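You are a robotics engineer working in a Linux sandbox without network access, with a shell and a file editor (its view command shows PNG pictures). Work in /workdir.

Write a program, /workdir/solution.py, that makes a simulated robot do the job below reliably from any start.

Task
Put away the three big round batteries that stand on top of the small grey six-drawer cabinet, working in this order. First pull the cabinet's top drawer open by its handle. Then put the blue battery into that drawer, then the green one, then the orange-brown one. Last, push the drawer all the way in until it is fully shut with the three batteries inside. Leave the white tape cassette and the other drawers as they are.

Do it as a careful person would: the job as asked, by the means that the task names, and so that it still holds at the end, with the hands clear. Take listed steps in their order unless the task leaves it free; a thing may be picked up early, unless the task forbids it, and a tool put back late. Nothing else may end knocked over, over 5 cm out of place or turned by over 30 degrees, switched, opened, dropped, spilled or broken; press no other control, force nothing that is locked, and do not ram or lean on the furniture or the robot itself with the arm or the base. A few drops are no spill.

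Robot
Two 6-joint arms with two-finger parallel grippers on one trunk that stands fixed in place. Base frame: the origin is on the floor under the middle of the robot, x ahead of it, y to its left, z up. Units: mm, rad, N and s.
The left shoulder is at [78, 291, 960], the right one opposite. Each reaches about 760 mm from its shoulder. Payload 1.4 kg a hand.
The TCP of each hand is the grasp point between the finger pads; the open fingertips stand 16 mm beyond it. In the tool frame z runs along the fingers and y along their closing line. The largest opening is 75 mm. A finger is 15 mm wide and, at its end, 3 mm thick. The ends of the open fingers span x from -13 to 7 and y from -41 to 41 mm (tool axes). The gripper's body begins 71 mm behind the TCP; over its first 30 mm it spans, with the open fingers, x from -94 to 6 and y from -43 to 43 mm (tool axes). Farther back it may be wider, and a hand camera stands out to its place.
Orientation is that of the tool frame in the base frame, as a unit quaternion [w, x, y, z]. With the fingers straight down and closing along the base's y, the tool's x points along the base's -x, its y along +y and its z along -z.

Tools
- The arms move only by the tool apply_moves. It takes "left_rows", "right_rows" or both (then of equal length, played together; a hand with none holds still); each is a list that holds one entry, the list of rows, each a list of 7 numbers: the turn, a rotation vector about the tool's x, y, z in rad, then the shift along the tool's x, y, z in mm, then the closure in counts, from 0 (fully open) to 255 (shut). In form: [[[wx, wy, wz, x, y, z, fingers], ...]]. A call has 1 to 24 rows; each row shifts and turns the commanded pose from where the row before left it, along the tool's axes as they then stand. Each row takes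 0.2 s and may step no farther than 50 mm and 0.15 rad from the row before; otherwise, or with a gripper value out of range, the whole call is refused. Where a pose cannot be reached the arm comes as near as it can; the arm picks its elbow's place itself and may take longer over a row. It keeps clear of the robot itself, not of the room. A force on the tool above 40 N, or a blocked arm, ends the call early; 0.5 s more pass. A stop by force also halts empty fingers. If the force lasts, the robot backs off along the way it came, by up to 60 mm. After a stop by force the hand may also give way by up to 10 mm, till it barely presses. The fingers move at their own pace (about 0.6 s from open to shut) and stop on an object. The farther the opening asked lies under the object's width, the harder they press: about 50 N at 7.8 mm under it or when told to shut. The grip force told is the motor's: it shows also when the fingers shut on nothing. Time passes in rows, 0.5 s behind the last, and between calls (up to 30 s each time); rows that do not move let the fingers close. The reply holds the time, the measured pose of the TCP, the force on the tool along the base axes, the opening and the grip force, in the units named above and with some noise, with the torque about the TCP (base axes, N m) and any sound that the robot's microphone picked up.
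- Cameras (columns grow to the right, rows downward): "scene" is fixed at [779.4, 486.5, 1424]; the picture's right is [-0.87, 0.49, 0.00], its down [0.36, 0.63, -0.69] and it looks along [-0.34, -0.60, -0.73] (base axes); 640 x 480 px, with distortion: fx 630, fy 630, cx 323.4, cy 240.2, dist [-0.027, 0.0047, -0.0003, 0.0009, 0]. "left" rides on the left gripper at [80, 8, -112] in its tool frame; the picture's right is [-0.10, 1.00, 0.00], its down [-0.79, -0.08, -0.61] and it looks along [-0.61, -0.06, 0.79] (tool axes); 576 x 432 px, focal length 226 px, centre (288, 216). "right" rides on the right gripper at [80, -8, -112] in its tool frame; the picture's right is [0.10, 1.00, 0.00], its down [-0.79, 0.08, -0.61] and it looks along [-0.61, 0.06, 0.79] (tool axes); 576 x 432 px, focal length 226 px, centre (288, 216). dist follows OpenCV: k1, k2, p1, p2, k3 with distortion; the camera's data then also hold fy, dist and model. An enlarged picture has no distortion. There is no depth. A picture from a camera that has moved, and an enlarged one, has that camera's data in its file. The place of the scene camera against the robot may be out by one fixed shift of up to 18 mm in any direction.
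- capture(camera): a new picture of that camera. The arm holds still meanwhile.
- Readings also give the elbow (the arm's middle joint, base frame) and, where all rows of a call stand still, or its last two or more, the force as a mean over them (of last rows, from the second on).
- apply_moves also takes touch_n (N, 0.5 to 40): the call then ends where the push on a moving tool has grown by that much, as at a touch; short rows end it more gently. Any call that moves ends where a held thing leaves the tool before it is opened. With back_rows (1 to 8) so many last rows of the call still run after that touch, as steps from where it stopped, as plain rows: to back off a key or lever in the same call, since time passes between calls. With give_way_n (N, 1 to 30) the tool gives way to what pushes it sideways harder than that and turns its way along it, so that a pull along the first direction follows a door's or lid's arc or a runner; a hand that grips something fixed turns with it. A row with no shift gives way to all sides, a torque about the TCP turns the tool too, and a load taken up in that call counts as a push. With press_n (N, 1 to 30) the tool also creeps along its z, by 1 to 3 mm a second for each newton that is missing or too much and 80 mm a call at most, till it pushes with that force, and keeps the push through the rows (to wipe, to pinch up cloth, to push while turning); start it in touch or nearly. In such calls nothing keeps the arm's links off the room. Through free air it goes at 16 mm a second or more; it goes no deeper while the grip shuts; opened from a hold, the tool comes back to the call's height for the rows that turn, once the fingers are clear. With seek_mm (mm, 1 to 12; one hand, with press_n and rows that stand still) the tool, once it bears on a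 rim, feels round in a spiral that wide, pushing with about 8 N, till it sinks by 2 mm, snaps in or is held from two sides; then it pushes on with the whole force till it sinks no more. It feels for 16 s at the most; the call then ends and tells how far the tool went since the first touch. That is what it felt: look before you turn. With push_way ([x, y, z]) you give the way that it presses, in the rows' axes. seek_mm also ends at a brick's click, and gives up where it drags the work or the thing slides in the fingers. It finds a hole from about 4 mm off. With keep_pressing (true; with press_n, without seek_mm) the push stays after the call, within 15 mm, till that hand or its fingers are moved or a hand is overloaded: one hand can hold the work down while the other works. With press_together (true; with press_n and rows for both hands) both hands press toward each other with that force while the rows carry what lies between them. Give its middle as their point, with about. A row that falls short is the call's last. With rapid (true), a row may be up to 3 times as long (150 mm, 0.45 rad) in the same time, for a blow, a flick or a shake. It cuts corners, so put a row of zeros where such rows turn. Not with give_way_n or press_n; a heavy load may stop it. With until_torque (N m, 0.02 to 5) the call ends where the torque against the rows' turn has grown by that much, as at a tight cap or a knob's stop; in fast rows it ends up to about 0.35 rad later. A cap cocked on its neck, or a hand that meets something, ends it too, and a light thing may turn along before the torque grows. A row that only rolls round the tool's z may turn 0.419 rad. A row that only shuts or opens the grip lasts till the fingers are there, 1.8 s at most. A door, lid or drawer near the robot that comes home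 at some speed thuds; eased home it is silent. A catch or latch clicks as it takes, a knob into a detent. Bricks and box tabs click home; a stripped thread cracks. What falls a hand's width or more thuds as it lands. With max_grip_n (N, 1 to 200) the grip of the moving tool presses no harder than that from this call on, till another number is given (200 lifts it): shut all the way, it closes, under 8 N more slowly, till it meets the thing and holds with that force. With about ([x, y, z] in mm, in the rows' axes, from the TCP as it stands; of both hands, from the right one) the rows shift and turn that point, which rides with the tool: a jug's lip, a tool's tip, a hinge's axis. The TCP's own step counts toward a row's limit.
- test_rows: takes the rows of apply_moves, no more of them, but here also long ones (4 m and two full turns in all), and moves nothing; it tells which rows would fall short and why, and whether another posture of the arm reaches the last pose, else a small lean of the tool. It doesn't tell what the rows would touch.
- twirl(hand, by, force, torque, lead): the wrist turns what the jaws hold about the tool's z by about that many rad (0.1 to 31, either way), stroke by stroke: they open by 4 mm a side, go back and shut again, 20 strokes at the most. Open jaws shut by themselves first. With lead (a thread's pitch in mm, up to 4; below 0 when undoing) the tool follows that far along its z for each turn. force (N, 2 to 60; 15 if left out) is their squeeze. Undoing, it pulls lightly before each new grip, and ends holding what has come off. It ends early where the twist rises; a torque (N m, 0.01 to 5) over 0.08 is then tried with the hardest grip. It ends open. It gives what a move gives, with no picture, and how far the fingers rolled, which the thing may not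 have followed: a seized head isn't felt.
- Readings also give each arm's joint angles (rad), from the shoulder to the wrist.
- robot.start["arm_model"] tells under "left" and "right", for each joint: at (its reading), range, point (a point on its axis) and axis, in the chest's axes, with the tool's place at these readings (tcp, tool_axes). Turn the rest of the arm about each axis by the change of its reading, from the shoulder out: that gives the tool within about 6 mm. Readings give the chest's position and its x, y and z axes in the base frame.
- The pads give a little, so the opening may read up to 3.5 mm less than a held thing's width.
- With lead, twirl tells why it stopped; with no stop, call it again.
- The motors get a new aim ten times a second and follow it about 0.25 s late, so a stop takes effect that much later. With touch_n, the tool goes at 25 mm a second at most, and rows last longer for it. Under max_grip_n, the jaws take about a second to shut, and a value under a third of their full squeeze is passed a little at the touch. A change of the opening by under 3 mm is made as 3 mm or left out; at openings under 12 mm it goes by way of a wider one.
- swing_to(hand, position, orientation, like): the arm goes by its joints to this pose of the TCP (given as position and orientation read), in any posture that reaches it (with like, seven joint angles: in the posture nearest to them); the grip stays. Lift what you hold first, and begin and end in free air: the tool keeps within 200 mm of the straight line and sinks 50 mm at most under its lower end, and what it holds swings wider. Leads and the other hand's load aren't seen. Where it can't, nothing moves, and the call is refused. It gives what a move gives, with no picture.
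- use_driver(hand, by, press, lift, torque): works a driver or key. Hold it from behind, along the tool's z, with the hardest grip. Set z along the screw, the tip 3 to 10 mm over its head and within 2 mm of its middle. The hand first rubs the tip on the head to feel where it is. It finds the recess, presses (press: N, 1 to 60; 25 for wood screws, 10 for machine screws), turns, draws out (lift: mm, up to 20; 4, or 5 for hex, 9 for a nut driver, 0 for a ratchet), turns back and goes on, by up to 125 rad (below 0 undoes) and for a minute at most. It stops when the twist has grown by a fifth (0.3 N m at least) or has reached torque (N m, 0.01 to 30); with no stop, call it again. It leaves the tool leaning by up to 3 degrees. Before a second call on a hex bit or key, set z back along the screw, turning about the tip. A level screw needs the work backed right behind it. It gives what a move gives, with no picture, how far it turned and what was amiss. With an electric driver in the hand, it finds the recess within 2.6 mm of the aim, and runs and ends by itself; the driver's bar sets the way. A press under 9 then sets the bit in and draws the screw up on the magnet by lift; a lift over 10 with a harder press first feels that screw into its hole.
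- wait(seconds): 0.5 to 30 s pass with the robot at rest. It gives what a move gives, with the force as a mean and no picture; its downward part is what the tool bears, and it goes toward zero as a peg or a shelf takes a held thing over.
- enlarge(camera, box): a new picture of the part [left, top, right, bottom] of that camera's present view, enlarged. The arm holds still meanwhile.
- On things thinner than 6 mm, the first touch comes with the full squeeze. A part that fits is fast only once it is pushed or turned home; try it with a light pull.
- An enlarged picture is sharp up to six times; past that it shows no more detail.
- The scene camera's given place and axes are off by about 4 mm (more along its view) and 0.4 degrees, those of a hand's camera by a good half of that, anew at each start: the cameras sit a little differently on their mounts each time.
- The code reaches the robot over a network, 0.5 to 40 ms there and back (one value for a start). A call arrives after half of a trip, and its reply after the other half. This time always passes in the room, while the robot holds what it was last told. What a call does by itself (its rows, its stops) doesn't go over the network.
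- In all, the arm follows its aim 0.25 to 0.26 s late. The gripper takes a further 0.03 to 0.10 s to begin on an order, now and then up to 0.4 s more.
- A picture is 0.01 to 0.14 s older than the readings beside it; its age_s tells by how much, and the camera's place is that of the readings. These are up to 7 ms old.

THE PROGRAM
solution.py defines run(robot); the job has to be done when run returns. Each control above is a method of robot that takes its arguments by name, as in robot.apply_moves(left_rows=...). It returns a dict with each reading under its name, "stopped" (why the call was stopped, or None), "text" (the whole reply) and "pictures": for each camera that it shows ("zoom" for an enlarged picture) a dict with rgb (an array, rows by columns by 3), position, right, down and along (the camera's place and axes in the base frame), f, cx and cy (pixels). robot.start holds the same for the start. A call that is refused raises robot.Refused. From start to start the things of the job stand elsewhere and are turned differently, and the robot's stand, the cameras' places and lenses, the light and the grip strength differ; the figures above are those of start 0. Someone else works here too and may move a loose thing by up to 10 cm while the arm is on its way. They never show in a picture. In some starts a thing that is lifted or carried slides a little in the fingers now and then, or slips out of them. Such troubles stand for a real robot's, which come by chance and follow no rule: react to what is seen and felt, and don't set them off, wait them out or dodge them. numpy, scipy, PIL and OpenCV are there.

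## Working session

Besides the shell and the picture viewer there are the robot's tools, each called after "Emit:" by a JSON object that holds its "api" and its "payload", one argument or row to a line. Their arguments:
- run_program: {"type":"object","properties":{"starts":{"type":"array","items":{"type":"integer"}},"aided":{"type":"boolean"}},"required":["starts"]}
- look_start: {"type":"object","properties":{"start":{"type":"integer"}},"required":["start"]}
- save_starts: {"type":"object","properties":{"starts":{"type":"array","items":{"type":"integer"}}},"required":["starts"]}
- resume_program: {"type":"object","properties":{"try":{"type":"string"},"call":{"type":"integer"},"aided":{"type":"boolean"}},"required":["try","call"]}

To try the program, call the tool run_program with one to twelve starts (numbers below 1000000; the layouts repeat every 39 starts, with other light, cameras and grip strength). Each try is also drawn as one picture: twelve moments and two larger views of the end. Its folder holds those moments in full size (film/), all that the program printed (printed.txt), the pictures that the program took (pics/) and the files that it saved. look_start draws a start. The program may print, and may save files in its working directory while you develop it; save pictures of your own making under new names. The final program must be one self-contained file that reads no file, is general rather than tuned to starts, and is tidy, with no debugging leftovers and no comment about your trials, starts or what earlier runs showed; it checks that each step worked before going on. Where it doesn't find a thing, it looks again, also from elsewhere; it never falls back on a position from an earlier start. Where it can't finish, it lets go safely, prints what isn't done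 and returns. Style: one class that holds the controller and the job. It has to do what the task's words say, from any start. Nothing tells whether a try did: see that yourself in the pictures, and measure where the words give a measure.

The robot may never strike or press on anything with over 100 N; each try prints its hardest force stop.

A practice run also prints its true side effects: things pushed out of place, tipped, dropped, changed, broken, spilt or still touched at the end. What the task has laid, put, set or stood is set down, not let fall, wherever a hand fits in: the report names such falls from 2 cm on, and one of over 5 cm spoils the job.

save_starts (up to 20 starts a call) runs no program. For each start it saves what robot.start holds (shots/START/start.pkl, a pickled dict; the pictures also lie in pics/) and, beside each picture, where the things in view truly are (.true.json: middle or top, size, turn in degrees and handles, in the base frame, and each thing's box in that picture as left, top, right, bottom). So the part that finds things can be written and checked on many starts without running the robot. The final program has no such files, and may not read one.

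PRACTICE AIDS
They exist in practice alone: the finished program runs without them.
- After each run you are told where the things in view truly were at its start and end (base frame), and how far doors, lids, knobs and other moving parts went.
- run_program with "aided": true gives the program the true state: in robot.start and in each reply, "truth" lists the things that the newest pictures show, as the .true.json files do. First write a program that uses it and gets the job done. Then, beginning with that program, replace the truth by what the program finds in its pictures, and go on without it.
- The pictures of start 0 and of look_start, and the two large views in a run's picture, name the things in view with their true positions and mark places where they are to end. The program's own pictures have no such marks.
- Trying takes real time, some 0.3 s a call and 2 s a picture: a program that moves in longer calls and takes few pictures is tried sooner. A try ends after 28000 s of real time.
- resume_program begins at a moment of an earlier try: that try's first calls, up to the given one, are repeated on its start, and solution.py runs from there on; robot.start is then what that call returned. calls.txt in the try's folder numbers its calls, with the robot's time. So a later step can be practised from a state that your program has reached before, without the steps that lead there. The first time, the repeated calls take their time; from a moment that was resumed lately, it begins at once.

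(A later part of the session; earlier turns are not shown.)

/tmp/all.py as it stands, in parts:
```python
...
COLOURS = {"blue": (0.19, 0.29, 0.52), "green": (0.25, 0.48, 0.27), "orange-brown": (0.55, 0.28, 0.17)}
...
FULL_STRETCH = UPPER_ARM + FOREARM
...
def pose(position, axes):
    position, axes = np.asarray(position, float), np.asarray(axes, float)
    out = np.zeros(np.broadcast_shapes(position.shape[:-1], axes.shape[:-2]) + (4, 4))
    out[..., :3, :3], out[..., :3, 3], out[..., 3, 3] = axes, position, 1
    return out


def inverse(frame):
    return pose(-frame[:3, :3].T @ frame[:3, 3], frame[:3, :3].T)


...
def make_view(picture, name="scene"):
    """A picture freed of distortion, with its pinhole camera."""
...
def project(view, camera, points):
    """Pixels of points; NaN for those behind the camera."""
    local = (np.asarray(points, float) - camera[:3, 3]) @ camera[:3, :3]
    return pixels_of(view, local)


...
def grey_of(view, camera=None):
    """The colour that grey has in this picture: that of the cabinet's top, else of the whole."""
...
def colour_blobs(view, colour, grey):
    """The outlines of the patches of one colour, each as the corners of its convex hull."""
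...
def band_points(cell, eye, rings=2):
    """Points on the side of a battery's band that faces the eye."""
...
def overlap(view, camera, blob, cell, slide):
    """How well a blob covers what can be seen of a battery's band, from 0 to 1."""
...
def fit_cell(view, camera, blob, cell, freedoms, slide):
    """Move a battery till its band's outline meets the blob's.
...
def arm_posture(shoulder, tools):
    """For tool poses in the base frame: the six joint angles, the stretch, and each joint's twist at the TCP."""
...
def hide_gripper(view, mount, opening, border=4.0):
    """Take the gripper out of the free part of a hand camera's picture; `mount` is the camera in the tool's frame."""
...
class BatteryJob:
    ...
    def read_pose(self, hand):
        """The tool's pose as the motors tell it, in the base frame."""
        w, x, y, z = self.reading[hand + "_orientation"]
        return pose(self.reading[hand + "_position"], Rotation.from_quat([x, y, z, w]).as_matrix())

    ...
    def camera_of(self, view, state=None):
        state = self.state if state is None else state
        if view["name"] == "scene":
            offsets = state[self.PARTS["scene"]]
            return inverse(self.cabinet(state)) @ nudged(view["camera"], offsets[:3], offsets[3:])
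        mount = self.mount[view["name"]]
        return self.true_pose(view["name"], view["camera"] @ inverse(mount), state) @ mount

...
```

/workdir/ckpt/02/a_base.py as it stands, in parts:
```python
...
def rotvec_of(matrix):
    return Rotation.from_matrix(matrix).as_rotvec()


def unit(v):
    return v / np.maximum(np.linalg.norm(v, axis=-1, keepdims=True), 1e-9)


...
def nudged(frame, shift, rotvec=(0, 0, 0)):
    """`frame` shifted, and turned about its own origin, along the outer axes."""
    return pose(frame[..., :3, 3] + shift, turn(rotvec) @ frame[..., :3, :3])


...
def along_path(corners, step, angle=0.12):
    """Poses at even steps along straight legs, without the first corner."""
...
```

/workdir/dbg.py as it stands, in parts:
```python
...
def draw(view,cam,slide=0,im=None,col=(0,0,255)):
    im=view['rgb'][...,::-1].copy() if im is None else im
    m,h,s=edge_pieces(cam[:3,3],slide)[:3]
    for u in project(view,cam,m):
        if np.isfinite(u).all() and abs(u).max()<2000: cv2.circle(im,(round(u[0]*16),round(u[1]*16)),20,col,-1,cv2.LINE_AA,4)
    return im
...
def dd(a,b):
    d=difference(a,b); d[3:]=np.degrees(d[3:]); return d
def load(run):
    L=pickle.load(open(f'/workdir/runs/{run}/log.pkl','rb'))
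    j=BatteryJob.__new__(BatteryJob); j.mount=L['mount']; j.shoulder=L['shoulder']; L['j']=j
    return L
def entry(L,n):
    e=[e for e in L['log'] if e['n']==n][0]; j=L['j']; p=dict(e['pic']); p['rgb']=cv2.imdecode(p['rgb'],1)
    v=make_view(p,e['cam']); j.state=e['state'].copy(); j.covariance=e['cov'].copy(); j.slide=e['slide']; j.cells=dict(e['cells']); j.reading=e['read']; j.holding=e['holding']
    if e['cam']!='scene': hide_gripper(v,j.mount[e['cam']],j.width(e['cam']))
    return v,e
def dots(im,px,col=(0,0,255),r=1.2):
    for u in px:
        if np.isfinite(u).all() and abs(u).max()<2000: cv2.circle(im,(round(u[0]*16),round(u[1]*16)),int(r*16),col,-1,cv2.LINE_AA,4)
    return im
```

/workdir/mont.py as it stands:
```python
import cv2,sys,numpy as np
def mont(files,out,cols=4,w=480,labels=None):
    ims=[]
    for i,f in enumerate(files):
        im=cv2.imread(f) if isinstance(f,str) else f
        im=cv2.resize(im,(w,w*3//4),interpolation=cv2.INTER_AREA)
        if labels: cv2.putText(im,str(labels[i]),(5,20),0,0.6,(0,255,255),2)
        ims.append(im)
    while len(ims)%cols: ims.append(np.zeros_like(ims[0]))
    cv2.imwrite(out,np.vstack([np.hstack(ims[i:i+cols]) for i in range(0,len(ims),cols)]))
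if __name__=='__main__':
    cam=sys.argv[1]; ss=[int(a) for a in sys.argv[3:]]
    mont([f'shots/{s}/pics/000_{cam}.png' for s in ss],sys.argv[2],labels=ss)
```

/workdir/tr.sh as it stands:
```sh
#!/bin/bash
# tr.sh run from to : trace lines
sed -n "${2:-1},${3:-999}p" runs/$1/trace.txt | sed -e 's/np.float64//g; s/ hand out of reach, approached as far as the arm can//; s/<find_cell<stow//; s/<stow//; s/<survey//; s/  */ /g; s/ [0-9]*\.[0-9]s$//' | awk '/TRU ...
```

```bash
cd /workdir; cat > m1.py <<'E'
from dbg import *
import sys
L=load(sys.argv[1]); j=L['j']; a,b=int(sys.argv[2]),int(sys.argv[3])
np.set_printoptions(precision=0,suppress=True,linewidth=200)
for m in L['moves']:
    if a<=m['n']<=b:
        h=m['h']; qc,sc,_=arm_posture(L['shoulder'][h],m['cmds'][-1]); q=np.delete(m['q'],2); q[4]-=np.pi/2
        qr,sr,_=arm_posture(L['shoulder'][h],m['read'])
        print(m['n'],h[0],len(m['cmds'])-1,m['st'][:14].ljust(14),'cmd',m['cmds'][-1][:3,3],f'{FULL_STRETCH-sc:.1f}','read-cmd',m['read'][:3,3]-m['cmds'][-1][:3,3],'q',1000*q,'dq',1000*(q-qc))
E
python3 m1.py 012_start10 60 125; cat runs/012_start10/calls.txt | sed -n '80,100p' | cut -c1-150
```

```text
64 l 12 move<travel<pi cmd [679.   6. 782.] 40.7 read-cmd [2. 1. 9.] q [ 450. 1218. 1047. -211.   43.   24.] dq [903. -15.   7.  -6.  91.  58.]
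65 l 2 move<pick<stow cmd [681.   6. 727.] 34.8 read-cmd [-1.  1.  2.] q [ 449. 1372.  983. -291.   40.   24.] dq [899.  -9.   5.  12.  77.  55.]
69 l 5 move<pick<stow cmd [697.   6. 679.] 8.3 read-cmd [ 1. -2.  7.] q [ 426. 1628.  620. -188.  -32.  -12.] dq [850. -19.  21. -17. -68. -27.]
71 l 1 settle<pick<st cmd [702.   6. 672.] 1.6 read-cmd [ 4. -4. 14.] q [ 424. 1714.  456. -126.  -33.  -12.] dq [845. -41.  58. -50. -75. -30.]
72 l 1 settle<pick<st cmd [700.   8. 665.] 1.9 read-cmd [ 2. -3.  8.] q [ 422. 1738.  429.  -96.  -37.  -17.] dq [841. -19.  16. -13. -81. -37.]
73 l 1 settle<pick<st cmd [702.   8. 671.] 1.8 read-cmd [ 4. -3. 13.] q [ 422. 1738.  398.  -75.  -37.  -17.] dq [841. -14.  -7.  -2. -82. -36.]
74 l 1 settle<pick<st cmd [699.   8. 667.] 2.7 read-cmd [-4.  1. -8.] q [ 421. 1763.  421.  -84.  -46.  -17.] dq [840.  22. -24.  18. -92. -35.]
75 l 4 grip<pick<stow cmd [699.   8. 667.] 2.7 read-cmd [-3.  1. -6.] q [ 421. 1745.  452. -101.  -42.  -17.] dq [840.   4.   7.   1. -88. -35.]
76 l 3 move<put<stow  cmd [698.   7. 687.] 8.6 read-cmd [-11.   5. -21.] q [ 421. 1653.  588.  -98.  -42.  -17.] dq [842.  29. -18.  48. -84. -35.]
79 l 14 move<put<stow  cmd [504.  36. 700.] 146.7 read-cmd [ -7.   4. -15.] q [ 353. 1086. 1787. -508. -735. -600.] dq [  704.    29.     0.     3. -1488. -1208.]
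82 l 8 move<set_down< cmd [503.  36. 563.] 94.4 read-cmd [-4.  4. -3.] q [ 356. 1524. 1477. -630. -723. -614.] dq [  714.    -1.     8.    20. -1457. -1231.]
83 l 1 settle<set_dow cmd [508.  31. 570.] 93.3 read-cmd [-7.  7. -9.] q [ 360. 1520. 1470. -621. -723. -616.] dq [  721.     6.     8.    23. -1461. -1230.]
84 l 1 settle<set_dow cmd [511.  29. 575.] 93.4 read-cmd [ -8.   7. -12.] q [ 361. 1520. 1470. -632. -723. -611.] dq [  724.    15.     8.    16. -1465. -1221.]
85 l 2 shift<set_down cmd [511.  29. 569.] 90.6 read-cmd [-3.  5. -4.] q [ 361. 1522. 1454. -632. -723. -611.] dq [  724.    -3.    11.    18. -1465. -1221.]
86 l 1 shift<set_down cmd [511.  29. 565.] 88.5 read-cmd [-4.  5. -4.] q [ 361. 1534. 1443. -632. -721. -611.] dq [  724.    -6.    14.    18. -1463. -1221.]
87 l 1 shift<set_down cmd [511.  29. 561.] 86.4 read-cmd [-4.  5. -4.] q [ 361. 1546. 1431. -634. -721. -611.] dq [  724.    -9.    16.    17. -1463. -1221.]
88 l 1 shift<set_down cmd [511.  29. 557.] 84.3 read-cmd [-0.  4. -0.] q [ 361. 1559. 1410. -634. -723. -611.] dq [  724.   -11.    10.    17. -1465. -1221.]
89 l 4 grip<set_down< cmd [511.  29. 557.] 84.3 read-cmd [2. 2. 1.] q [ 360. 1560. 1400. -634. -731. -611.] dq [  723.   -10.     0.    17. -1473. -1221.]
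90 l 8 shift<park<sur cmd [511.  29. 775.] 150.9 read-cmd [ 2.  2. -5.] q [ 360.  859. 1799. -337. -735. -613.] dq [  723.    14.   -11.    -1. -1477. -1223.]
92 l 10 move<travel<pa cmd [410. 328. 925.] 183.4 read-cmd [-2. -3. -5.] q [-211.  103. 1995.  691. -498. -916.] dq [ -426.     6.    14.   -12.  -989. -1841.]
100 r 11 move<travel<pi cmd [723. -80. 780.] 44.0 read-cmd [ 1. -1.  7.] q [ 293. 1269. 1080. -431. -105.  -14.] dq [ -4. -12.   8.  -8.  -6.  -6.]
101 r 1 move<pick<stow cmd [725. -81. 751.] 39.3 read-cmd [-2. -1. -1.] q [ 293. 1363. 1037. -473. -107.  -14.] dq [-2. -7. 11.  5. -3.  1.]
105 r 6 move<pick<stow cmd [742. -69. 687.] 1.7 read-cmd [ 7. -1. 16.] q [ 298. 1737.  443. -262. -105.    0.] dq [ -4. -33.  40. -49.  -0.   2.]
107 r 1 settle<pick<st cmd [744. -66. 699.] 0.2 read-cmd [ 2. -4.  3.] q [ 300. 1763.  346. -140. -107.    0.] dq [ -7. -28.  50. -30.  -5.   2.]
108 r 1 settle<pick<st cmd [748. -63. 712.] 0.2 read-cmd [ -7.  -5. -20.] q [ 304. 1813.  251.  -63. -103.    0.] dq [ -5.  45. -45.  35.  -3.   2.]
109 r 1 settle<pick<st cmd [755. -62. 736.] 0.2 read-cmd [-3. -3. -9.] q [ 304. 1780.  215.  -33. -101.    0.] dq [ -3.  47. -81.  57.   1.   3.]
110 r 1 settle<pick<st cmd [754. -63. 724.] 0.2 read-cmd [ 3. -0.  5.] q [ 305. 1787.  232. -103. -101.    0.] dq [ -1.  29. -64.  19.   3.   4.]
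111 r 4 grip<pick<stow cmd [754. -63. 724.] 0.2 read-cmd [-1. -1. -4.] q [ 304. 1782.  258. -101. -103.    0.] dq [ -2.  24. -38.  21.   1.   4.]
112 r 4 grip<pick<stow cmd [754. -63. 724.] 0.2 read-cmd [-0. -1. -1.] q [ 304. 1768.  276. -110. -105.    0.] dq [ -2.  10. -20.  12.  -1.   4.]
113 r 3 shift<park<sur cmd [754. -63. 804.] 11.1 read-cmd [ 2. -1. -1.] q [ 302. 1442.  632. -140. -105.   -2.] dq [ -4.  15. -25.  12.  -1.   2.]
115 r 11 move<travel<pa cmd [ 405. -255.  922.] 200.4 read-cmd [ 1.  1. -3.] q [  16.   52. 2063.  578. -412. -689.] dq [ 6. 10. -3. -7.  6.  8.]
120 r 10 move<travel<pi cmd [725. -78. 811.] 40.2 read-cmd [ 2. -1.  7.] q [ 312. 1208. 1037. -295.  -21.   49.] dq [ -4. -10.   2.  -4.  -5.  -3.]
121 r 2 move<pick<stow cmd [727. -78. 776.] 37.2 read-cmd [-1. -1.  2.] q [ 311. 1304. 1007. -353.  -25.   47.] dq [-2. -7.  2. 13.  1.  4.]
80 77.7 s capture
81 78.0 s enlarge
82 80.2 s apply_moves
83 80.9 s apply_moves
84 81.6 s apply_moves
85 82.5 s apply_moves
86 83.2 s apply_moves
87 84.0 s apply_moves
88 84.7 s apply_moves
89 86.2 s apply_moves
90 88.3 s apply_moves
91 88.3 s test_rows
92 90.8 s apply_moves
93 90.8 s enlarge
94 91.2 s enlarge
95 91.5 s enlarge
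96 92.8 s enlarge
97 93.0 s enlarge
98 93.3 s enlarge
99 94.8 s test_rows
100 97.5 s apply_moves
```

```bash
cd /workdir; W=150 ./tr.sh 012_start10 | grep -n -E "close_look|note_things|plan_pick|TRUTH|grip<pick" | sed -n '8,75p' | cut -c1-170
```

```text
70: > plan_pick left [121.4 -21.1 665.8] az -24 tilt 59 ((16.0), 75.0)
72: > close_look True [126. -22.1 651. ]
77:75 73.1 l 4 grip<pick [117.9 -18.1 647.9] F [-4 2 1] w 30.4
78: TRUTH 75 {'slide': 244.3, 'cells': [(124, -25, 650, 0), (178, -97, 650, 0), (53, 35, 650, 0)]}
80: TRUTH 76 {'slide': 244.3, 'cells': [(125, -25, 663, 2), (178, -97, 650, 0), (53, 35, 650, 0)]}
81: TRUTH 77 {'slide': 244.3, 'cells': [(124, -25, 663, 2), (178, -97, 650, 0), (53, 35, 650, 0)]}
83: TRUTH 78 {'slide': 244.3, 'cells': [(121, -23, 657, 2), (178, -97, 650, 0), (53, 35, 650, 0)]}
86: TRUTH 79 {'slide': 244.3, 'cells': [(-76, -3, 672, 3), (178, -97, 650, 0), (53, 35, 650, 0)]}
90: TRUTH 82 {'slide': 244.3, 'cells': [(-73, -2, 548, 3), (178, -97, 650, 0), (53, 35, 650, 0)]}
92: TRUTH 83 {'slide': 244.3, 'cells': [(-71, -3, 549, 3), (178, -97, 650, 0), (53, 35, 650, 0)]}
94: TRUTH 84 {'slide': 244.3, 'cells': [(-70, -4, 550, 3), (178, -97, 650, 0), (53, 35, 650, 0)]}
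96: TRUTH 85 {'slide': 244.3, 'cells': [(-64, -6, 554, 2), (178, -97, 650, 0), (53, 35, 650, 0)]}
98: TRUTH 86 {'slide': 244.3, 'cells': [(-65, -6, 550, 2), (178, -97, 650, 0), (53, 35, 650, 0)]}
100: TRUTH 87 {'slide': 244.3, 'cells': [(-65, -6, 546, 2), (178, -97, 650, 0), (53, 35, 650, 0)]}
102: TRUTH 88 {'slide': 244.3, 'cells': [(-61, -7, 546, 2), (178, -97, 650, 0), (53, 35, 650, 0)]}
104: TRUTH 89 {'slide': 244.3, 'cells': [(-61, -7, 545, 0), (178, -97, 650, 0), (53, 35, 650, 0)]}
110: > note_things b[-62.4 -8. 546.2] g[176.6 -97.4 650.1] o[ 51.8 33.4 650. ] cass [230. 1.1 640. ]
114: > note_things b[-62.6 -8. 546.2] g[176.6 -97.4 650.1] o[ 51.7 33.5 650. ] cass [230. 1. 640.]
115: > plan_pick right [ 164.6 -102.5 677.1] az 23 tilt 68 ((2.0), 75.0)
120: > note_things b[-61.6 -7.5 546.3] g[177.1 -97.9 650.1] o[ 52.2 33.7 650.1] cass [230. 1. 640.]
121: > close_look True [168.3 -99.7 650.1]
122: > plan_pick right [ 162.4 -102.2 673.7] az 23 tilt 66 ((9.0), 75.0)
124: > close_look True [183.2 -93.3 650.1]
129:111 106.2 r 4 grip<pick [171.2 -96.7 681.9] F [ 0 -1 0] w 0.0
130:112 108.1 r 4 grip<pick [172.3 -96.2 685.2] F [-2 -1 1] w 74.8
136: > note_things b[-62.5 -8.8 546.2] g[176.2 -98.5 650.1] o[ 52.1 36. 649.9] cass [230. 1.1 640. ]
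137: > plan_pick right [ 165.8 -102. 675.8] az 19 tilt 66 ((4.0), 75.0)
142: > note_things b[-61.5 -7.7 546.2] g[177.2 -98. 650. ] o[ 52.6 34.1 650.1] cass [229.1 1.3 640. ]
143: > close_look True [ 146.5 -106.5 650. ]
144: > plan_pick right [ 146.5 -106.5 664.8] az 15 tilt 59 ((16.0), 75.0)
149: > note_things b[-62. -7.8 546.2] g[177.2 -97.9 650.1] o[ 52.3 33.8 650.1] cass [226.1 -3.4 640. ]
150: > close_look True [168.7 -97.9 650.1]
151: > plan_pick right [ 158.4 -101.5 675.7] az 19 tilt 66 ((4.0), 75.0)
153: > close_look True [176.9 -99. 650.1]
158:137 128.7 r 4 grip<pick [ 165.8 -103.7 675.2] F [-2 0 2] w 0.0
159:138 130.4 r 4 grip<pick [ 165.8 -103.8 675.3] F [-2 -1 2] w 75.0
165: > note_things b[-63.5 -5.3 546.1] g[176.4 -98.4 650.1] o[ 51.7 36.3 649.9] cass [230.1 1.1 640. ]
166: > plan_pick right [ 166. -101.9 675.8] az 19 tilt 66 ((4.0), 75.0)
171: > note_things b[-61.7 -7.8 546.2] g[173.8 -96.7 647.5] o[ 52.7 34.2 650.1] cass [229.5 1.1 640. ]
172: > close_look True [174.6 -96.2 647.5]
173: > plan_pick right [ 164.6 -100.5 673.1] az 23 tilt 66 ((4.0), 75.0)
175: > close_look True [187.1 -96.9 647.5]
179:156 146.9 r 4 grip<pick [181.5 -99.6 701.5] F [-3 0 2] w 0.0
180:157 148.6 r 4 grip<pick [ 177.9 -101.2 692.5] F [0 0 0] w 75.0
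186: > note_things b[-62.1 -8.4 546.2] g[176.3 -98.4 650.1] o[ 52. 36.2 649.9] cass [230.1 1.1 640. ]
187: > plan_pick right [ 170.4 -100.9 673.8] az 23 tilt 66 ((9.0), 75.0)
192: > note_things b[-61.4 -7.8 546.2] g[177.4 -97.9 650.1] o[ 52.8 34.2 650.1] cass [231.5 -0.2 640. ]
193: > close_look True [ 160.7 -103.9 650.1]
194: > plan_pick right [ 154.6 -106. 673.7] az 19 tilt 66 ((9.0), 75.0)
196: > close_look True [171.4 -98.5 650.1]
201:176 165.8 r 4 grip<pick [174.2 -96.3 694.4] F [-5 -2 5] w 29.8
202: TRUTH 176 {'slide': 244.3, 'cells': [(-61, -7, 545, 0), (178, -96, 650, 1), (53, 35, 650, 0)]}
204: TRUTH 177 {'slide': 244.3, 'cells': [(-61, -7, 545, 0), (181, -95, 664, 1), (53, 35, 650, 0)]}
206: TRUTH 179 {'slide': 244.3, 'cells': [(-61, -7, 545, 0), (179, -95, 660, 1), (53, 35, 650, 0)]}
209: TRUTH 180 {'slide': 244.3, 'cells': [(-61, -7, 545, 0), (-122, -26, 656, 4), (53, 35, 650, 0)]}
213: TRUTH 183 {'slide': 244.3, 'cells': [(-61, -7, 545, 0), (-118, -23, 549, 3), (53, 35, 650, 0)]}
215: TRUTH 184 {'slide': 244.3, 'cells': [(-61, -7, 545, 0), (-113, -19, 554, 2), (53, 35, 650, 0)]}
217: TRUTH 185 {'slide': 244.3, 'cells': [(-61, -7, 545, 0), (-112, -18, 549, 2), (53, 35, 650, 0)]}
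219: TRUTH 186 {'slide': 244.3, 'cells': [(-61, -7, 545, 0), (-111, -18, 546, 2), (53, 35, 650, 0)]}
221: TRUTH 187 {'slide': 244.3, 'cells': [(-61, -7, 545, 0), (-109, -16, 546, 2), (53, 35, 650, 0)]}
223: TRUTH 188 {'slide': 244.3, 'cells': [(-61, -7, 545, 0), (-108, -16, 545, 0), (53, 35, 650, 0)]}
229: > note_things b[-62.1 -8.4 546.2] g[-110.2 -17.9 546.1] o[ 52. 36.3 649.9] cass [230.1 1.1 640. ]
233: > note_things b[-62.5 -8.5 546.2] g[-110.3 -17.3 546.2] o[ 52.1 36.3 649.9] cass [230.1 1.2 640. ]
234: > plan_pick left [ 52.1 36.3 664.7] az -22 tilt 38 ((16.0), 75.0)
239: > note_things b[-61.5 -7.8 546.2] g[-109.8 -17.6 546.2] o[ 53.7 34.2 649.6] cass [229.9 0.8 640. ]
240: > close_look True [ 50. 35.5 649.6]
241: > plan_pick left [ 50. 35.5 664.4] az -22 tilt 38 ((16.0), 75.0)
243: > close_look True [ 49.5 35.9 649.6]
```

```bash
cd /workdir; cat mont.py; cat > m2.py <<'E'
from dbg import *
import sys
L=load(sys.argv[1]); j=L['j']; name=sys.argv[2]; ims=[]
for n in map(int,sys.argv[3:]):
    v,e=entry(L,n); cam=j.camera_of(v); im=v['rgb'][...,::-1].copy(); im[~v['free']]//=2
    c=j.cells[name]; dots(im,project(v,cam,band_points(c,cam[:3,3])),(0,0,255),2)
    im=draw(v,cam,j.slide,im,(0,255,255))
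    for b in colour_blobs(v,COLOURS[name],grey_of(v,cam))[:2]: cv2.polylines(im,[b.astype(np.int32)],True,(255,255,255),1)
    cv2.putText(im,str(n),(5,25),0,0.8,(0,255,0),2); ims.append(cv2.resize(im,(480,360)))
while len(ims)%3: ims.append(ims[0]*0)
cv2.imwrite('v/m2.png',np.vstack([np.hstack(ims[i:i+3]) for i in range(0,len(ims),3)]))
E
python3 m2.py 012_start10 green 102 104 106 122 124 126
```

```text
import cv2,sys,numpy as np
def mont(files,out,cols=4,w=480,labels=None):
    ims=[]
    for i,f in enumerate(files):
        im=cv2.imread(f) if isinstance(f,str) else f
        im=cv2.resize(im,(w,w*3//4),interpolation=cv2.INTER_AREA)
        if labels: cv2.putText(im,str(labels[i]),(5,20),0,0.6,(0,255,255),2)
        ims.append(im)
    while len(ims)%cols: ims.append(np.zeros_like(ims[0]))
    cv2.imwrite(out,np.vstack([np.hstack(ims[i:i+cols]) for i in range(0,len(ims),cols)]))
if __name__=='__main__':
    cam=sys.argv[1]; ss=[int(a) for a in sys.argv[3:]]
    mont([f'shots/{s}/pics/000_{cam}.png' for s in ss],sys.argv[2],labels=ss)Traceback (most recent call last):
  File "/workdir/m2.py", line 5, in <module>
    v,e=entry(L,n); cam=j.camera_of(v); im=v['rgb'][...,::-1].copy(); im[~v['free']]//=2
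        ~~~~~^^^^^
  File "/workdir/dbg.py", line 26, in entry
    e=[e for e in L['log'] if e['n']==n][0]; j=L['j']; p=dict(e['pic']); p['rgb']=cv2.imdecode(p['rgb'],1)
      ~~~~~~~~~~~~~~~~~~~~~~~~~~~~~~~~~~^^^
IndexError: list index out of range
```

```bash
cd /workdir; python3 - <<'E'
from dbg import *
L=load('012_start10')
print([(e['n'],e['cam'][0],e['st'][:5]) for e in L['log'] if 95<e['n']<180])
E
python3 m2.py 012_start10 green 102 104 106 122 124 131
```

```text
[(96, 's', 'look<'), (97, 'l', 'look<'), (98, 'r', 'look<'), (102, 'r', 'look<'), (103, 's', 'look<'), (104, 'r', 'close'), (106, 'r', 'close'), (116, 's', 'look<'), (117, 'l', 'look<'), (118, 'r', 'look<'), (122, 'r', 'look<'), (123, 's', 'look<'), (124, 'r', 'close'), (128, 'r', 'look<'), (129, 's', 'look<'), (130, 'r', 'close'), (132, 'r', 'close'), (142, 's', 'look<'), (143, 'l', 'look<'), (144, 'r', 'look<'), (148, 'r', 'look<'), (149, 's', 'look<'), (150, 'r', 'close'), (152, 'r', 'close'), (161, 's', 'look<'), (162, 'l', 'look<'), (163, 'r', 'look<'), (167, 'r', 'look<'), (168, 's', 'look<'), (169, 'r', 'close'), (171, 'r', 'close'), (178, 'r', 'still')]Traceback (most recent call last):
  File "/workdir/m2.py", line 5, in <module>
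    v,e=entry(L,n); cam=j.camera_of(v); im=v['rgb'][...,::-1].copy(); im[~v['free']]//=2
        ~~~~~^^^^^
  File "/workdir/dbg.py", line 26, in entry
    e=[e for e in L['log'] if e['n']==n][0]; j=L['j']; p=dict(e['pic']); p['rgb']=cv2.imdecode(p['rgb'],1)
      ~~~~~~~~~~~~~~~~~~~~~~~~~~~~~~~~~~^^^
IndexError: list index out of range
```

```bash
cd /workdir; python3 m2.py 012_start10 green 102 104 106 122 124 132 150 152 171
```

```text
(no output)
```

View /workdir/v/m2.png

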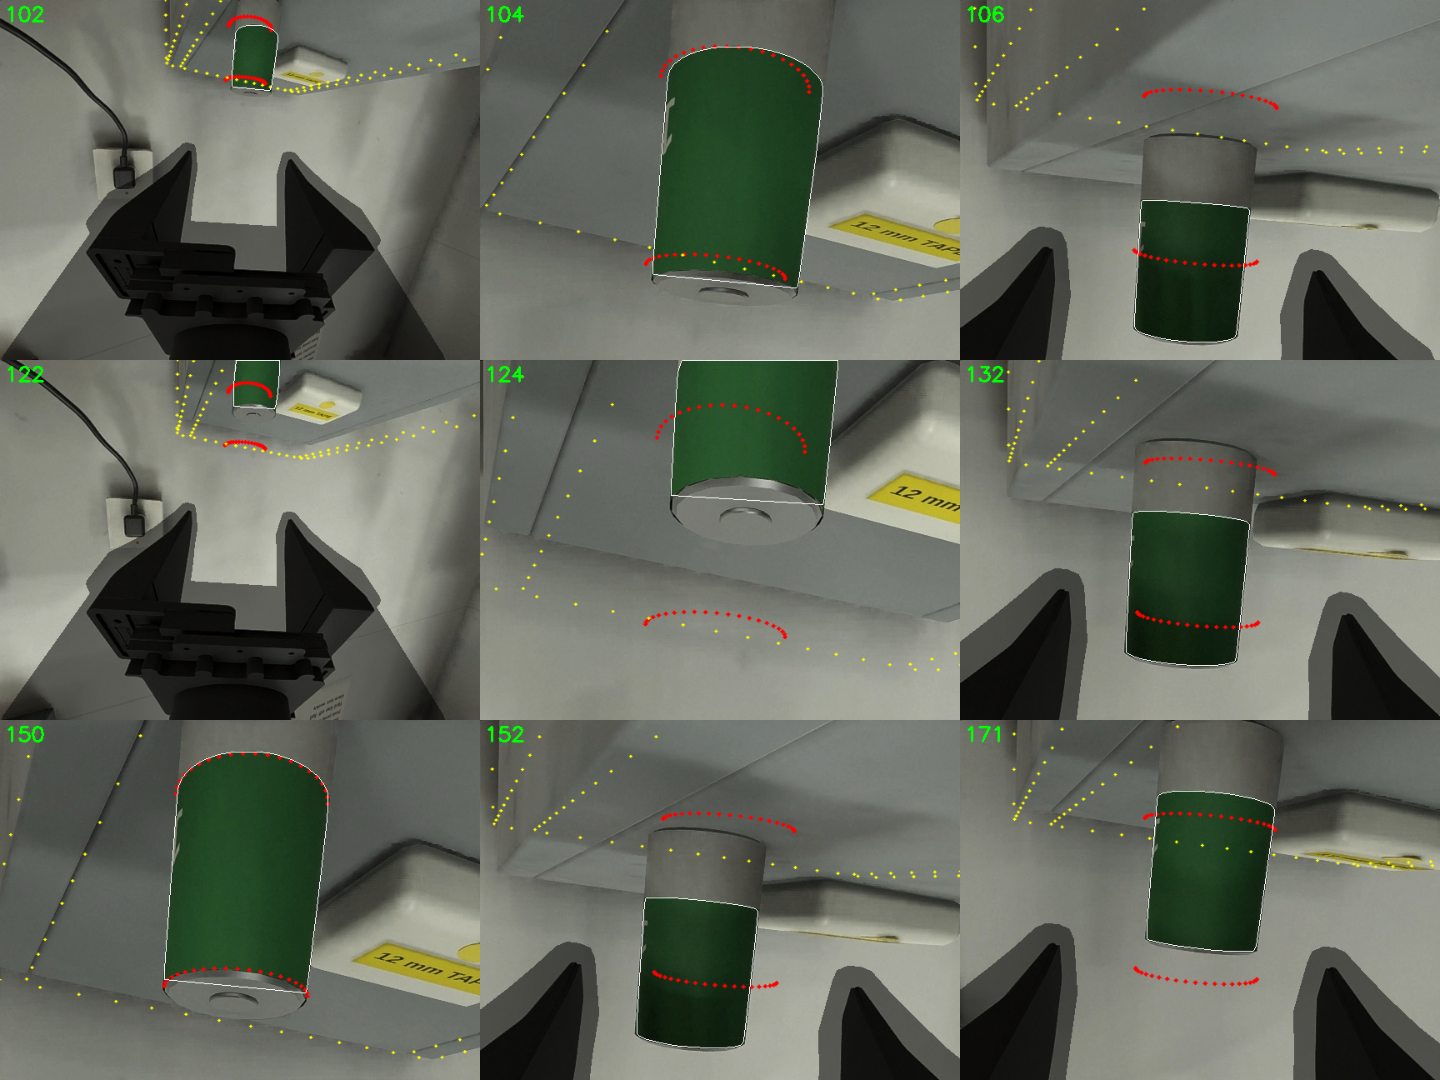

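```bash
cd /workdir; python3 - <<'E'
from dbg import *
for run in ('012_start10','012_start11'):
  L=load(run); j=L['j']
  for e in L['log']:
    if e['cam']!='scene' and 95<e['n']<180 and e['st'][:5] in('close','still'):
        h=e['cam']; v,e=entry(L,e['n']); t=v['camera']@inverse(j.mount[h]); r=j.read_pose(h)
        print(e['n'],'pic-read',dd(t,r),'age',e['pic'].get('age_s'),'margin %.1f'%(FULL_STRETCH-arm_posture(j.shoulder[h],t)[1]),'off',j.state[j.PARTS[h]][6:9])
print(e['pic'].keys())
E
```

```text
104 pic-read [ 0.6 -0.  -0.1 -0.  -0.  -0.2] age 0.028 margin 40.5 off [-3.7  1.7 -3.8]
106 pic-read [ 0.1 -0.  -0.1  0.1  0.  -0.2] age 0.036 margin 3.1 off [-0.4  1.7 -2.4]
124 pic-read [-0.   0.  -0.   0.  -0.1 -0.1] age 0.054 margin 38.0 off [21.5  3.3  6.6]
130 pic-read [-0.2 -0.2 -0.9 -0.   0.  -0.2] age 0.051 margin 35.6 off [ 1.2  2.6 -1.7]
132 pic-read [-0.3 -0.4 -0.8 -0.1  0.1 -0.1] age 0.04 margin 6.0 off [ 1.8  2.6 -1.3]
150 pic-read [ 0.2  0.1  0.3 -0.  -0.1 -0. ] age 0.049 margin 39.0 off [-0.   1.9  5.6]
152 pic-read [-0.  -0.2 -0.5 -0.  -0.1 -0.1] age 0.042 margin 3.1 off [-1.   2.   5.2]
169 pic-read [-0.1  0.3 -0.1  0.  -0.1 -0. ] age 0.022 margin 36.5 off [16.8  1.9 12.7]
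171 pic-read [ 0.2 -0.   0.  -0.  -0.1 -0.1] age 0.026 margin 16.2 off [1.7 2.  6. ]
178 pic-read [ 0.1 -0.1 -0.  -0.   0.   0. ] age 0.05 margin 5.0 off [-4.7  2.   3.2]
97 pic-read [-0.9  0.3  0.1  0.  -0.1  0.1] age 0.102 margin 157.3 off [-0.1 10.2 -1.7]
118 pic-read [ 0.   0.1  0.4 -0.1 -0.   0. ] age 0.111 margin 41.9 off [-0.3  4.  -3. ]
120 pic-read [-0.9 -0.  -1.9 -0.2  0.1  0.1] age 0.117 margin 3.9 off [ 0.5  4.  -2.7]
132 pic-read [-0.   0.  -0.  -0.1  0.   0. ] age 0.12 margin 43.2 off [-1.4  4.6 -3.1]
134 pic-read [-0.9 -0.  -1.5 -0.3  0.2 -0.1] age 0.115 margin 3.1 off [ 0.5  4.6 -2.3]
146 pic-read [ 0.   0.7  0.7 -0.1 -0.2  0.1] age 0.108 margin 43.5 off [-1.1  3.7 -3.2]
148 pic-read [-0.7 -0.1 -1.7 -0.2  0.2  0. ] age 0.103 margin 3.9 off [ 0.4  3.7 -2.6]
160 pic-read [ 0.6  1.2  1.2 -0.2 -0.4 -0. ] age 0.094 margin 42.5 off [-0.8  4.1 -2.9]
162 pic-read [-1.2 -0.1 -2.  -0.3  0.2  0. ] age 0.102 margin 2.6 off [-0.2  4.1 -2.7]
174 pic-read [-0.5  1.5  0.3 -0.1 -0.2  0.2] age 0.099 margin 43.1 off [-1.   3.1 -3.3]
176 pic-read [-0.9  0.1 -1.6 -0.2  0.2  0.1] age 0.107 margin 4.0 off [ 0.   3.1 -2.8]
dict_keys(['position', 'right', 'down', 'along', 'f', 'cx', 'cy', 'age_s', 'rgb'])
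```

```bash
cd /workdir; cat > solution.py <<'E'
import pickle, numpy as np
def run(robot):
    out=[]
    for k in range(8):
        r=robot.capture(camera='right'); out.append((r.get('time'),r['pictures']['right']))
    for k in range(2):
        w=robot.wait(seconds=1); print(w['time'],w['right_position'],w['right_joint angles'])
        r=robot.capture(camera='right'); out.append((w['time'],r['pictures']['right']))
    pickle.dump(out,open('out.pkl','wb'))
E
```

```text
(no output)
```

Emit:
{"api": "resume_program", "payload": {
  "try": "012_start10",
  "call": 105,
  "aided": true
}}

```text
start 10: the program ran to its end; ended at 104 s after 12 calls; force stops 0; side effects: none; picture: runs/013_start10/film.png
truly, at the start (base frame, mm): top manuals cabinet drawer middle [698.0, 30.0, 537.0], slid to 0.0 (shut 0.0, open 315.0); d cell middle [705.0, 6.0, 650.0], turned 174.0 degrees; d cell middle [758.0, -67.0, 650.0], turned 51.0 degrees; d cell middle [634.0, 66.0, 650.0], turned -134.0 degrees; dehumidifier power button middle [612.0, -415.0, 920.0], slid to -0.0 (shut 0.0, open 4.0)
truly, at the end (base frame, mm): top manuals cabinet drawer middle [453.0, 30.0, 537.0], slid to 244.3 (shut 0.0, open 315.0); d cell middle [519.0, 23.0, 545.0], turned 130.0 degrees; top manuals cabinet drawer inside top [527.0, 30.0, 516.0], turned -90.0 degrees; d cell middle [758.0, -67.0, 650.0], turned 51.0 degrees; d cell middle [633.0, 65.0, 650.0], turned -135.0 degrees; new label tape cassette middle [808.0, 30.0, 630.0], turned 90.0 degrees; dehumidifier cord middle [881.0, -250.0, 684.0]; dehumidifier plug middle [956.0, -180.0, 800.0], turned -90.0 degrees; second manuals cabinet drawer middle [698.0, 30.0, 441.0], slid to 0.0 (shut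 0.0, open 315.0); furnace service switch middle [475.0, 598.0, 780.0], turned to 50.0 degrees (shut 0.0, open 50.0); third manuals cabinet drawer middle [698.0, 30.0, 345.0], slid to 0.0 (shut 0.0, open 315.0); furnace burner door middle [298.0, 643.0, 1160.0], turned to 0.0 degrees (shut 0.0, open 100.0); dehumidifier power button middle [612.0, -415.0, 920.0], slid to -0.0 (shut 0.0, open 4.0)
truly, parts that move: top manuals cabinet drawer slides from 0 (shut) to 315 (open) mm: 0 at the start, 0 to 244.3 on the way, 244.3 at the end; dehumidifier power button slides from 0 (shut) to 4 (open) mm: -0 at the start, -0 to -0 on the way, -0 at the end; furnace burner door turns from 0 (shut) to 100 (open) degrees: 0 at the start, 0 to 0 on the way, 0 at the end; second manuals cabinet drawer slides from 0 (shut) to 315 (open) mm: 0 at the start, 0 to 0 on the way, 0 at the end; third manuals cabinet drawer slides from 0 (shut) to 315 (open) mm: 0 at the start, 0 to 0 on the way, 0 at the end; fourth manuals cabinet drawer slides from 0 (shut) to 315 (open) mm: 0 at the start, 0 to 0 on the way, 0 at the end; fifth manuals cabinet drawer slides from 0 (shut) to 315 (open) mm: 0 at the start, 0 to 0 on the way, 0 at the end; furnace service switch turns from 0 (shut) to 50 (open) degrees: 50 at the start, 50 to 50 on the way, 50 at the end
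103.0 [745.8, -71.0, 695.9] [0.298, 1.756, 0.0, 0.405, -0.213, 1.466, 0.0]
104.5 [745.8, -70.9, 695.9] [0.298, 1.756, 0.0, 0.405, -0.213, 1.466, 0.0]
```

```bash
cd /workdir; python3 - <<'E'
from dbg import *
L=load('012_start10'); j=L['j']; v,e=entry(L,106)
out=pickle.load(open('runs/013_start10/out.pkl','rb'))
cell=pose([178,-97,656.7],np.eye(3))
for t,p in out:
    v=make_view(p,'right'); hide_gripper(v,j.mount['right'],75); cam=j.camera_of(v)
    b=colour_blobs(v,COLOURS['green'],grey_of(v))[0]
    f=fit_cell(v,cam,b,cell,np.diag([15,15,25,0,0,0])[:3],None)
    print(t,p['age_s'],(v['camera']@inverse(j.mount['right']))[:3,3],'fit-true',f[:3,3]-cell[:3,3],overlap(v,cam,b,f,None))
E
cat runs/012_start10/calls.txt | sed -n '103,112p'
```

```text
None 0.036 [749.  -70.2 702.7] fit-true [ 8.   4.8 25.6] 0.9262625218232438
None 0.046 [749.  -70.2 702.5] fit-true [ 8.   4.8 25.4] 0.9263389396734332
None 0.033 [747.8 -70.5 700.4] fit-true [ 7.6  4.7 25.1] 0.9223769706701654
None 0.053 [747.2 -70.7 698.5] fit-true [ 6.9  4.5 23.2] 0.9249495420978907
None 0.039 [746.3 -70.9 696.6] fit-true [ 7.1  4.4 23.3] 0.9273066457955474
None 0.049 [745.8 -71.  695.4] fit-true [ 5.8  4.2 22. ] 0.9236288500493931
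None 0.036 [745.  -71.4 693.8] fit-true [ 6.6  4.3 22.7] 0.9281604207888828
None 0.046 [744.7 -71.5 692.8] fit-true [ 6.1  4.2 21.6] 0.9259266688914861
103.0 0.05 [745.8 -71.2 696. ] fit-true [-4.4  0.5 -3.4] 0.9499764043038442
104.5 0.031 [745.8 -71.  696.1] fit-true [-4.2  0.6 -3.5] 0.9437036067764801
103 98.5 s enlarge
104 99.3 s enlarge
105 101.3 s apply_moves
106 101.3 s enlarge
107 102.1 s apply_moves
108 103.1 s apply_moves
109 103.8 s apply_moves
110 104.5 s apply_moves
111 106.2 s apply_moves
112 108.1 s apply_moves
```

```bash
cd /workdir; cat > solution.py <<'E'
import pickle, time, numpy as np
def run(robot):
    out=[]
    for k in range(22):
        r=robot.capture(camera='right'); out.append((k,r['pictures']['right'])); time.sleep(0.08)
    w=robot.wait(seconds=0.5); print(w['time'],w['right_position'],w['right_joint angles'])
    pickle.dump(out,open('out.pkl','wb'))
E
```

```text
(no output)
```

Emit:
{"api": "resume_program", "payload": {
  "try": "012_start10",
  "call": 105
}}

```text
start 10: the program ran to its end; ended at 104 s after 23 calls; force stops 0; side effects: none; picture: runs/014_start10/film.png
truly, at the start (base frame, mm): top manuals cabinet drawer middle [698.0, 30.0, 537.0], slid to 0.0 (shut 0.0, open 315.0); d cell middle [705.0, 6.0, 650.0], turned 174.0 degrees; d cell middle [758.0, -67.0, 650.0], turned 51.0 degrees; d cell middle [634.0, 66.0, 650.0], turned -134.0 degrees; dehumidifier power button middle [612.0, -415.0, 920.0], slid to -0.0 (shut 0.0, open 4.0)
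truly, at the end (base frame, mm): top manuals cabinet drawer middle [453.0, 30.0, 537.0], slid to 244.3 (shut 0.0, open 315.0); d cell middle [519.0, 23.0, 545.0], turned 130.0 degrees; top manuals cabinet drawer inside top [527.0, 30.0, 516.0], turned -90.0 degrees; d cell middle [758.0, -67.0, 650.0], turned 51.0 degrees; d cell middle [633.0, 65.0, 650.0], turned -135.0 degrees; new label tape cassette middle [808.0, 30.0, 630.0], turned 90.0 degrees; dehumidifier cord middle [881.0, -250.0, 684.0]; dehumidifier plug middle [956.0, -180.0, 800.0], turned -90.0 degrees; second manuals cabinet drawer middle [698.0, 30.0, 441.0], slid to 0.0 (shut 0.0, open 315.0); furnace service switch middle [475.0, 598.0, 780.0], turned to 50.0 degrees (shut 0.0, open 50.0); third manuals cabinet drawer middle [698.0, 30.0, 345.0], slid to 0.0 (shut 0.0, open 315.0); furnace burner door middle [298.0, 643.0, 1160.0], turned to 0.0 degrees (shut 0.0, open 100.0); dehumidifier power button middle [612.0, -415.0, 920.0], slid to -0.0 (shut 0.0, open 4.0)
truly, parts that move: top manuals cabinet drawer slides from 0 (shut) to 315 (open) mm: 0 at the start, 0 to 244.3 on the way, 244.3 at the end; dehumidifier power button slides from 0 (shut) to 4 (open) mm: -0 at the start, -0 to -0 on the way, -0 at the end; second manuals cabinet drawer slides from 0 (shut) to 315 (open) mm: 0 at the start, 0 to 0 on the way, 0 at the end; furnace service switch turns from 0 (shut) to 50 (open) degrees: 50 at the start, 50 to 50 on the way, 50 at the end; third manuals cabinet drawer slides from 0 (shut) to 315 (open) mm: 0 at the start, 0 to 0 on the way, 0 at the end; furnace burner door turns from 0 (shut) to 100 (open) degrees: 0 at the start, 0 to 0 on the way, 0 at the end; fourth manuals cabinet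 drawer slides from 0 (shut) to 315 (open) mm: 0 at the start, 0 to 0 on the way, 0 at the end
104.4 [745.8, -71.1, 696.1] [0.298, 1.756, 0.0, 0.405, -0.213, 1.466, 0.0]
```

```bash
cd /workdir; python3 - <<'E'
from dbg import *
L=load('012_start10'); j=L['j']; v,e=entry(L,106)
out=pickle.load(open('runs/014_start10/out.pkl','rb'))
cell=pose([178,-97,656.7],np.eye(3))
for t,p in out:
    v=make_view(p,'right'); hide_gripper(v,j.mount['right'],75); cam=j.camera_of(v)
    b=colour_blobs(v,COLOURS['green'],grey_of(v))[0]
    f=fit_cell(v,cam,b,cell,np.diag([15,15,25,0,0,0])[:3],None)
    r=(v['camera']@inverse(j.mount['right']))[:3,3]
    print(t,r,'fit-true',f[:3,3]-cell[:3,3],'z %.1f'%(r[2]-(f[2,3]-cell[2,3])))
E
cat runs/014_start10/calls.txt | sed -n '105,130p' | awk '{printf "%s ",$2}'
```

```text
0 [749.  -70.2 702.7] fit-true [ 8.   4.8 25.6] z 677.1
1 [744.6 -71.6 692.8] fit-true [ 6.   4.1 21.7] z 671.2
2 [742.2 -72.2 688.3] fit-true [ 6.1  4.2 20.9] z 667.4
3 [742.1 -72.4 688. ] fit-true [ 4.7  3.8 18.5] z 669.5
4 [746.4 -71.6 695.6] fit-true [ 7.   3.7 21.4] z 674.2
5 [748.3 -70.6 700.7] fit-true [ 7.7  4.4 22.1] z 678.6
6 [746.4 -71.  696.4] fit-true [ 5.2  3.6 16.7] z 679.7
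7 [744.6 -71.4 693.1] fit-true [ 3.8  3.5 13.2] z 679.9
8 [743.  -71.9 689.8] fit-true [1.4 2.6 9.3] z 680.5
9 [742.1 -72.2 688.5] fit-true [-0.5  1.9  6.5] z 682.0
10 [743.6 -72.  690.3] fit-true [-1.2  1.6  2.4] z 687.9
11 [744.6 -71.5 693. ] fit-true [-3.3  0.9 -2.2] z 695.2
12 [745.8 -71.1 695.9] fit-true [-4.   0.6 -2.4] z 698.3
13 [745.9 -71.  696. ] fit-true [-3.8  0.9 -3.5] z 699.5
14 [745.9 -71.  696. ] fit-true [-3.8  0.9 -3.5] z 699.5
15 [745.9 -71.  696. ] fit-true [-4.2  0.7 -3.4] z 699.4
16 [745.9 -71.  696. ] fit-true [-4.2  0.8 -3.4] z 699.5
17 [745.9 -71.  696. ] fit-true [-3.8  0.9 -3.5] z 699.5
18 [745.9 -71.  696. ] fit-true [-4.   0.7 -3.5] z 699.6
19 [745.9 -71.  696. ] fit-true [-3.8  0.9 -3.5] z 699.5
20 [745.9 -71.  696. ] fit-true [-4.1  0.7 -3.6] z 699.6
21 [745.9 -71.  696. ] fit-true [-3.8  0.9 -3.5] z 699.5
101.3 101.3 101.5 101.5 101.6 101.7 101.8 101.9 102.0 102.1 102.2 102.3 102.4 102.5 102.6 102.7 102.8 102.9 103.0 103.1 103.2 103.2 103.3 104.4 
```

```bash
cd /workdir; cat src/a_base.py src/b_view.py src/c_cab.py src/d_cells.py src/e_arm.py > solution.py; cat >> solution.py <<'E'
import pickle,time
def run(robot):
    L=pickle.load(open('/workdir/runs/012_start10/log.pkl','rb')); m=[m for m in L['moves'] if m['n']==105][0]; sh=L['shoulder']['right']
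    A,B=m['cmds'][0],m['cmds'][-1]; out=[]; cmd=[A]
    def go(path):
        for f in range(0,len(path),24):
            rows=[]
            for p in path[f:f+24]:
                s=inverse(cmd[0])@p; rows.append([*rotvec_of(s[:3,:3]).tolist(),*s[:3,3].tolist(),0]); cmd[0]=p
            r=robot.apply_moves(right_rows=[rows])
        print(len(path),r['time'],r['right_position'],[k for k in r if 'reach' in k])
    def film(tag):
        for k in range(8):
            r=robot.capture(camera='right'); out.append((tag,r['pictures']['right'])); time.sleep(0.22)
    def jpath(a,b,step):
        d=along_path([a,b],0.2); q=arm_posture(sh,np.array([a,*d]))[0]; s=np.cumsum(np.abs(np.diff(q,axis=0)).max(1)); n=int(np.ceil(s[-1]/step))
        return d[np.minimum(np.searchsorted(s,np.arange(1,n+1)*s[-1]/n),len(d)-1)]
    def stretched(p,margin):
        for _ in range(8):
            e=FULL_STRETCH-margin-arm_posture(sh,p)[1]; w=p[:3,3]-sh; p=nudged(p,e*unit(w*[1,1,0]))
        return p
    go(jpath(A,B,0.05)); film('j.05'); go(jpath(B,A,0.05)); robot.wait(seconds=1)
    go(jpath(A,B,0.025)); film('j.025'); go(jpath(B,A,0.05)); robot.wait(seconds=1)
    path=[stretched(nudged(B,z*Z),1.7) for z in np.linspace(60,0,9)]
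    go(jpath(A,path[0],0.05)); robot.wait(seconds=1.5); go(path[1:]); film('arc')
    pickle.dump(out,open('out.pkl','wb'))
E
```

```text
(no output)
```

Emit:
{"api": "resume_program", "payload": {
  "try": "012_start10",
  "call": 104
}}

```text
start 10: the program ran to its end; ended at 131 s after 34 calls; force stops 0; side effects: none; picture: runs/015_start10/film.png
truly, at the start (base frame, mm): top manuals cabinet drawer middle [698.0, 30.0, 537.0], slid to 0.0 (shut 0.0, open 315.0); d cell middle [705.0, 6.0, 650.0], turned 174.0 degrees; d cell middle [758.0, -67.0, 650.0], turned 51.0 degrees; d cell middle [634.0, 66.0, 650.0], turned -134.0 degrees; dehumidifier power button middle [612.0, -415.0, 920.0], slid to -0.0 (shut 0.0, open 4.0)
truly, at the end (base frame, mm): top manuals cabinet drawer middle [453.0, 30.0, 537.0], slid to 244.3 (shut 0.0, open 315.0); d cell middle [519.0, 23.0, 545.0], turned 130.0 degrees; top manuals cabinet drawer inside top [527.0, 30.0, 516.0], turned -90.0 degrees; d cell middle [758.0, -67.0, 650.0], turned 51.0 degrees; d cell middle [633.0, 65.0, 650.0], turned -135.0 degrees; new label tape cassette middle [808.0, 30.0, 630.0], turned 90.0 degrees; dehumidifier cord middle [881.0, -250.0, 684.0]; dehumidifier plug middle [956.0, -180.0, 800.0], turned -90.0 degrees; second manuals cabinet drawer middle [698.0, 30.0, 441.0], slid to 0.0 (shut 0.0, open 315.0); furnace service switch middle [475.0, 598.0, 780.0], turned to 50.0 degrees (shut 0.0, open 50.0); third manuals cabinet drawer middle [698.0, 30.0, 345.0], slid to 0.0 (shut 0.0, open 315.0); furnace burner door middle [298.0, 643.0, 1160.0], turned to 0.0 degrees (shut 0.0, open 100.0); dehumidifier power button middle [612.0, -415.0, 920.0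], slid to -0.0 (shut 0.0, open 4.0); fourth manuals cabinet drawer middle [698.0, 30.0, 249.0], slid to 0.0 (shut 0.0, open 315.0)
truly, parts that move: top manuals cabinet drawer slides from 0 (shut) to 315 (open) mm: 0 at the start, 0 to 244.3 on the way, 244.3 at the end; dehumidifier power button slides from 0 (shut) to 4 (open) mm: -0 at the start, -0 to -0 on the way, -0 at the end; furnace burner door turns from 0 (shut) to 100 (open) degrees: 0 at the start, 0 to 0 on the way, 0 at the end; second manuals cabinet drawer slides from 0 (shut) to 315 (open) mm: 0 at the start, 0 to 0 on the way, 0 at the end; third manuals cabinet drawer slides from 0 (shut) to 315 (open) mm: 0 at the start, 0 to 0 on the way, 0 at the end; fourth manuals cabinet drawer slides from 0 (shut) to 315 (open) mm: 0 at the start, 0 to 0 on the way, 0 at the end; fifth manuals cabinet drawer slides from 0 (shut) to 315 (open) mm: 0 at the start, 0 to 0 on the way, 0 at the end; furnace service switch turns from 0 (shut) to 50 (open) degrees: 50 at the start, 50 to 50 on the way, 50 at the end
13 102.6 [743.9, -70.8, 691.6] []
13 107.6 [720.7, -81.1, 739.3] []
25 115.2 [745.1, -70.1, 693.3] []
13 120.2 [721.0, -81.1, 738.5] []
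13 124.8 [755.5, -66.9, 750.2] []
8 128.9 [742.9, -71.8, 688.8] []
```

```bash
cd /workdir; cat > m3.py <<'E'
from dbg import *
L=load('012_start10'); j=L['j']; v,e=entry(L,106)
out=pickle.load(open(sorted(glob.glob('runs/*start10/out.pkl'))[-1],'rb'))
cell=pose([178,-97,656.7],np.eye(3)); rows={}
for t,p in out:
    v=make_view(p,'right'); hide_gripper(v,j.mount['right'],75); cam=j.camera_of(v)
    b=colour_blobs(v,COLOURS['green'],grey_of(v))[0]
    f=fit_cell(v,cam,b,cell,np.diag([15,15,25,0,0,0])[:3],None)
    r=(v['camera']@inverse(j.mount['right']))[:3,3]
    rows.setdefault(t,[]).append((r[2],r[2]-(f[2,3]-cell[2,3]),r[0]-(f[0,3]-cell[0,3])))
for t,r in rows.items(): r=np.array(r); print(t,'read',r[:,0],'true',r[:,1],'x %.1f'%r[-1,2])
E
python3 m3.py
```

```text
j.05 read [691.4 693.5 693.5 693.6 693.6 693.6 693.6 693.6] true [689.9 696.9 697.  697.  697.1 697.1 697.1 697.1] x 749.8
j.025 read [693.2 693.4 693.5 693.5 693.5 693.5 693.5 693.5] true [697.  697.  697.1 697.1 697.1 697.1 697.1 697.1] x 748.5
arc read [688.3 688.8 688.9 689.  689.  689.  689.  689. ] true [692.3 692.2 692.2 692.2 692.2 692.2 692.2 692.2] x 746.0
```

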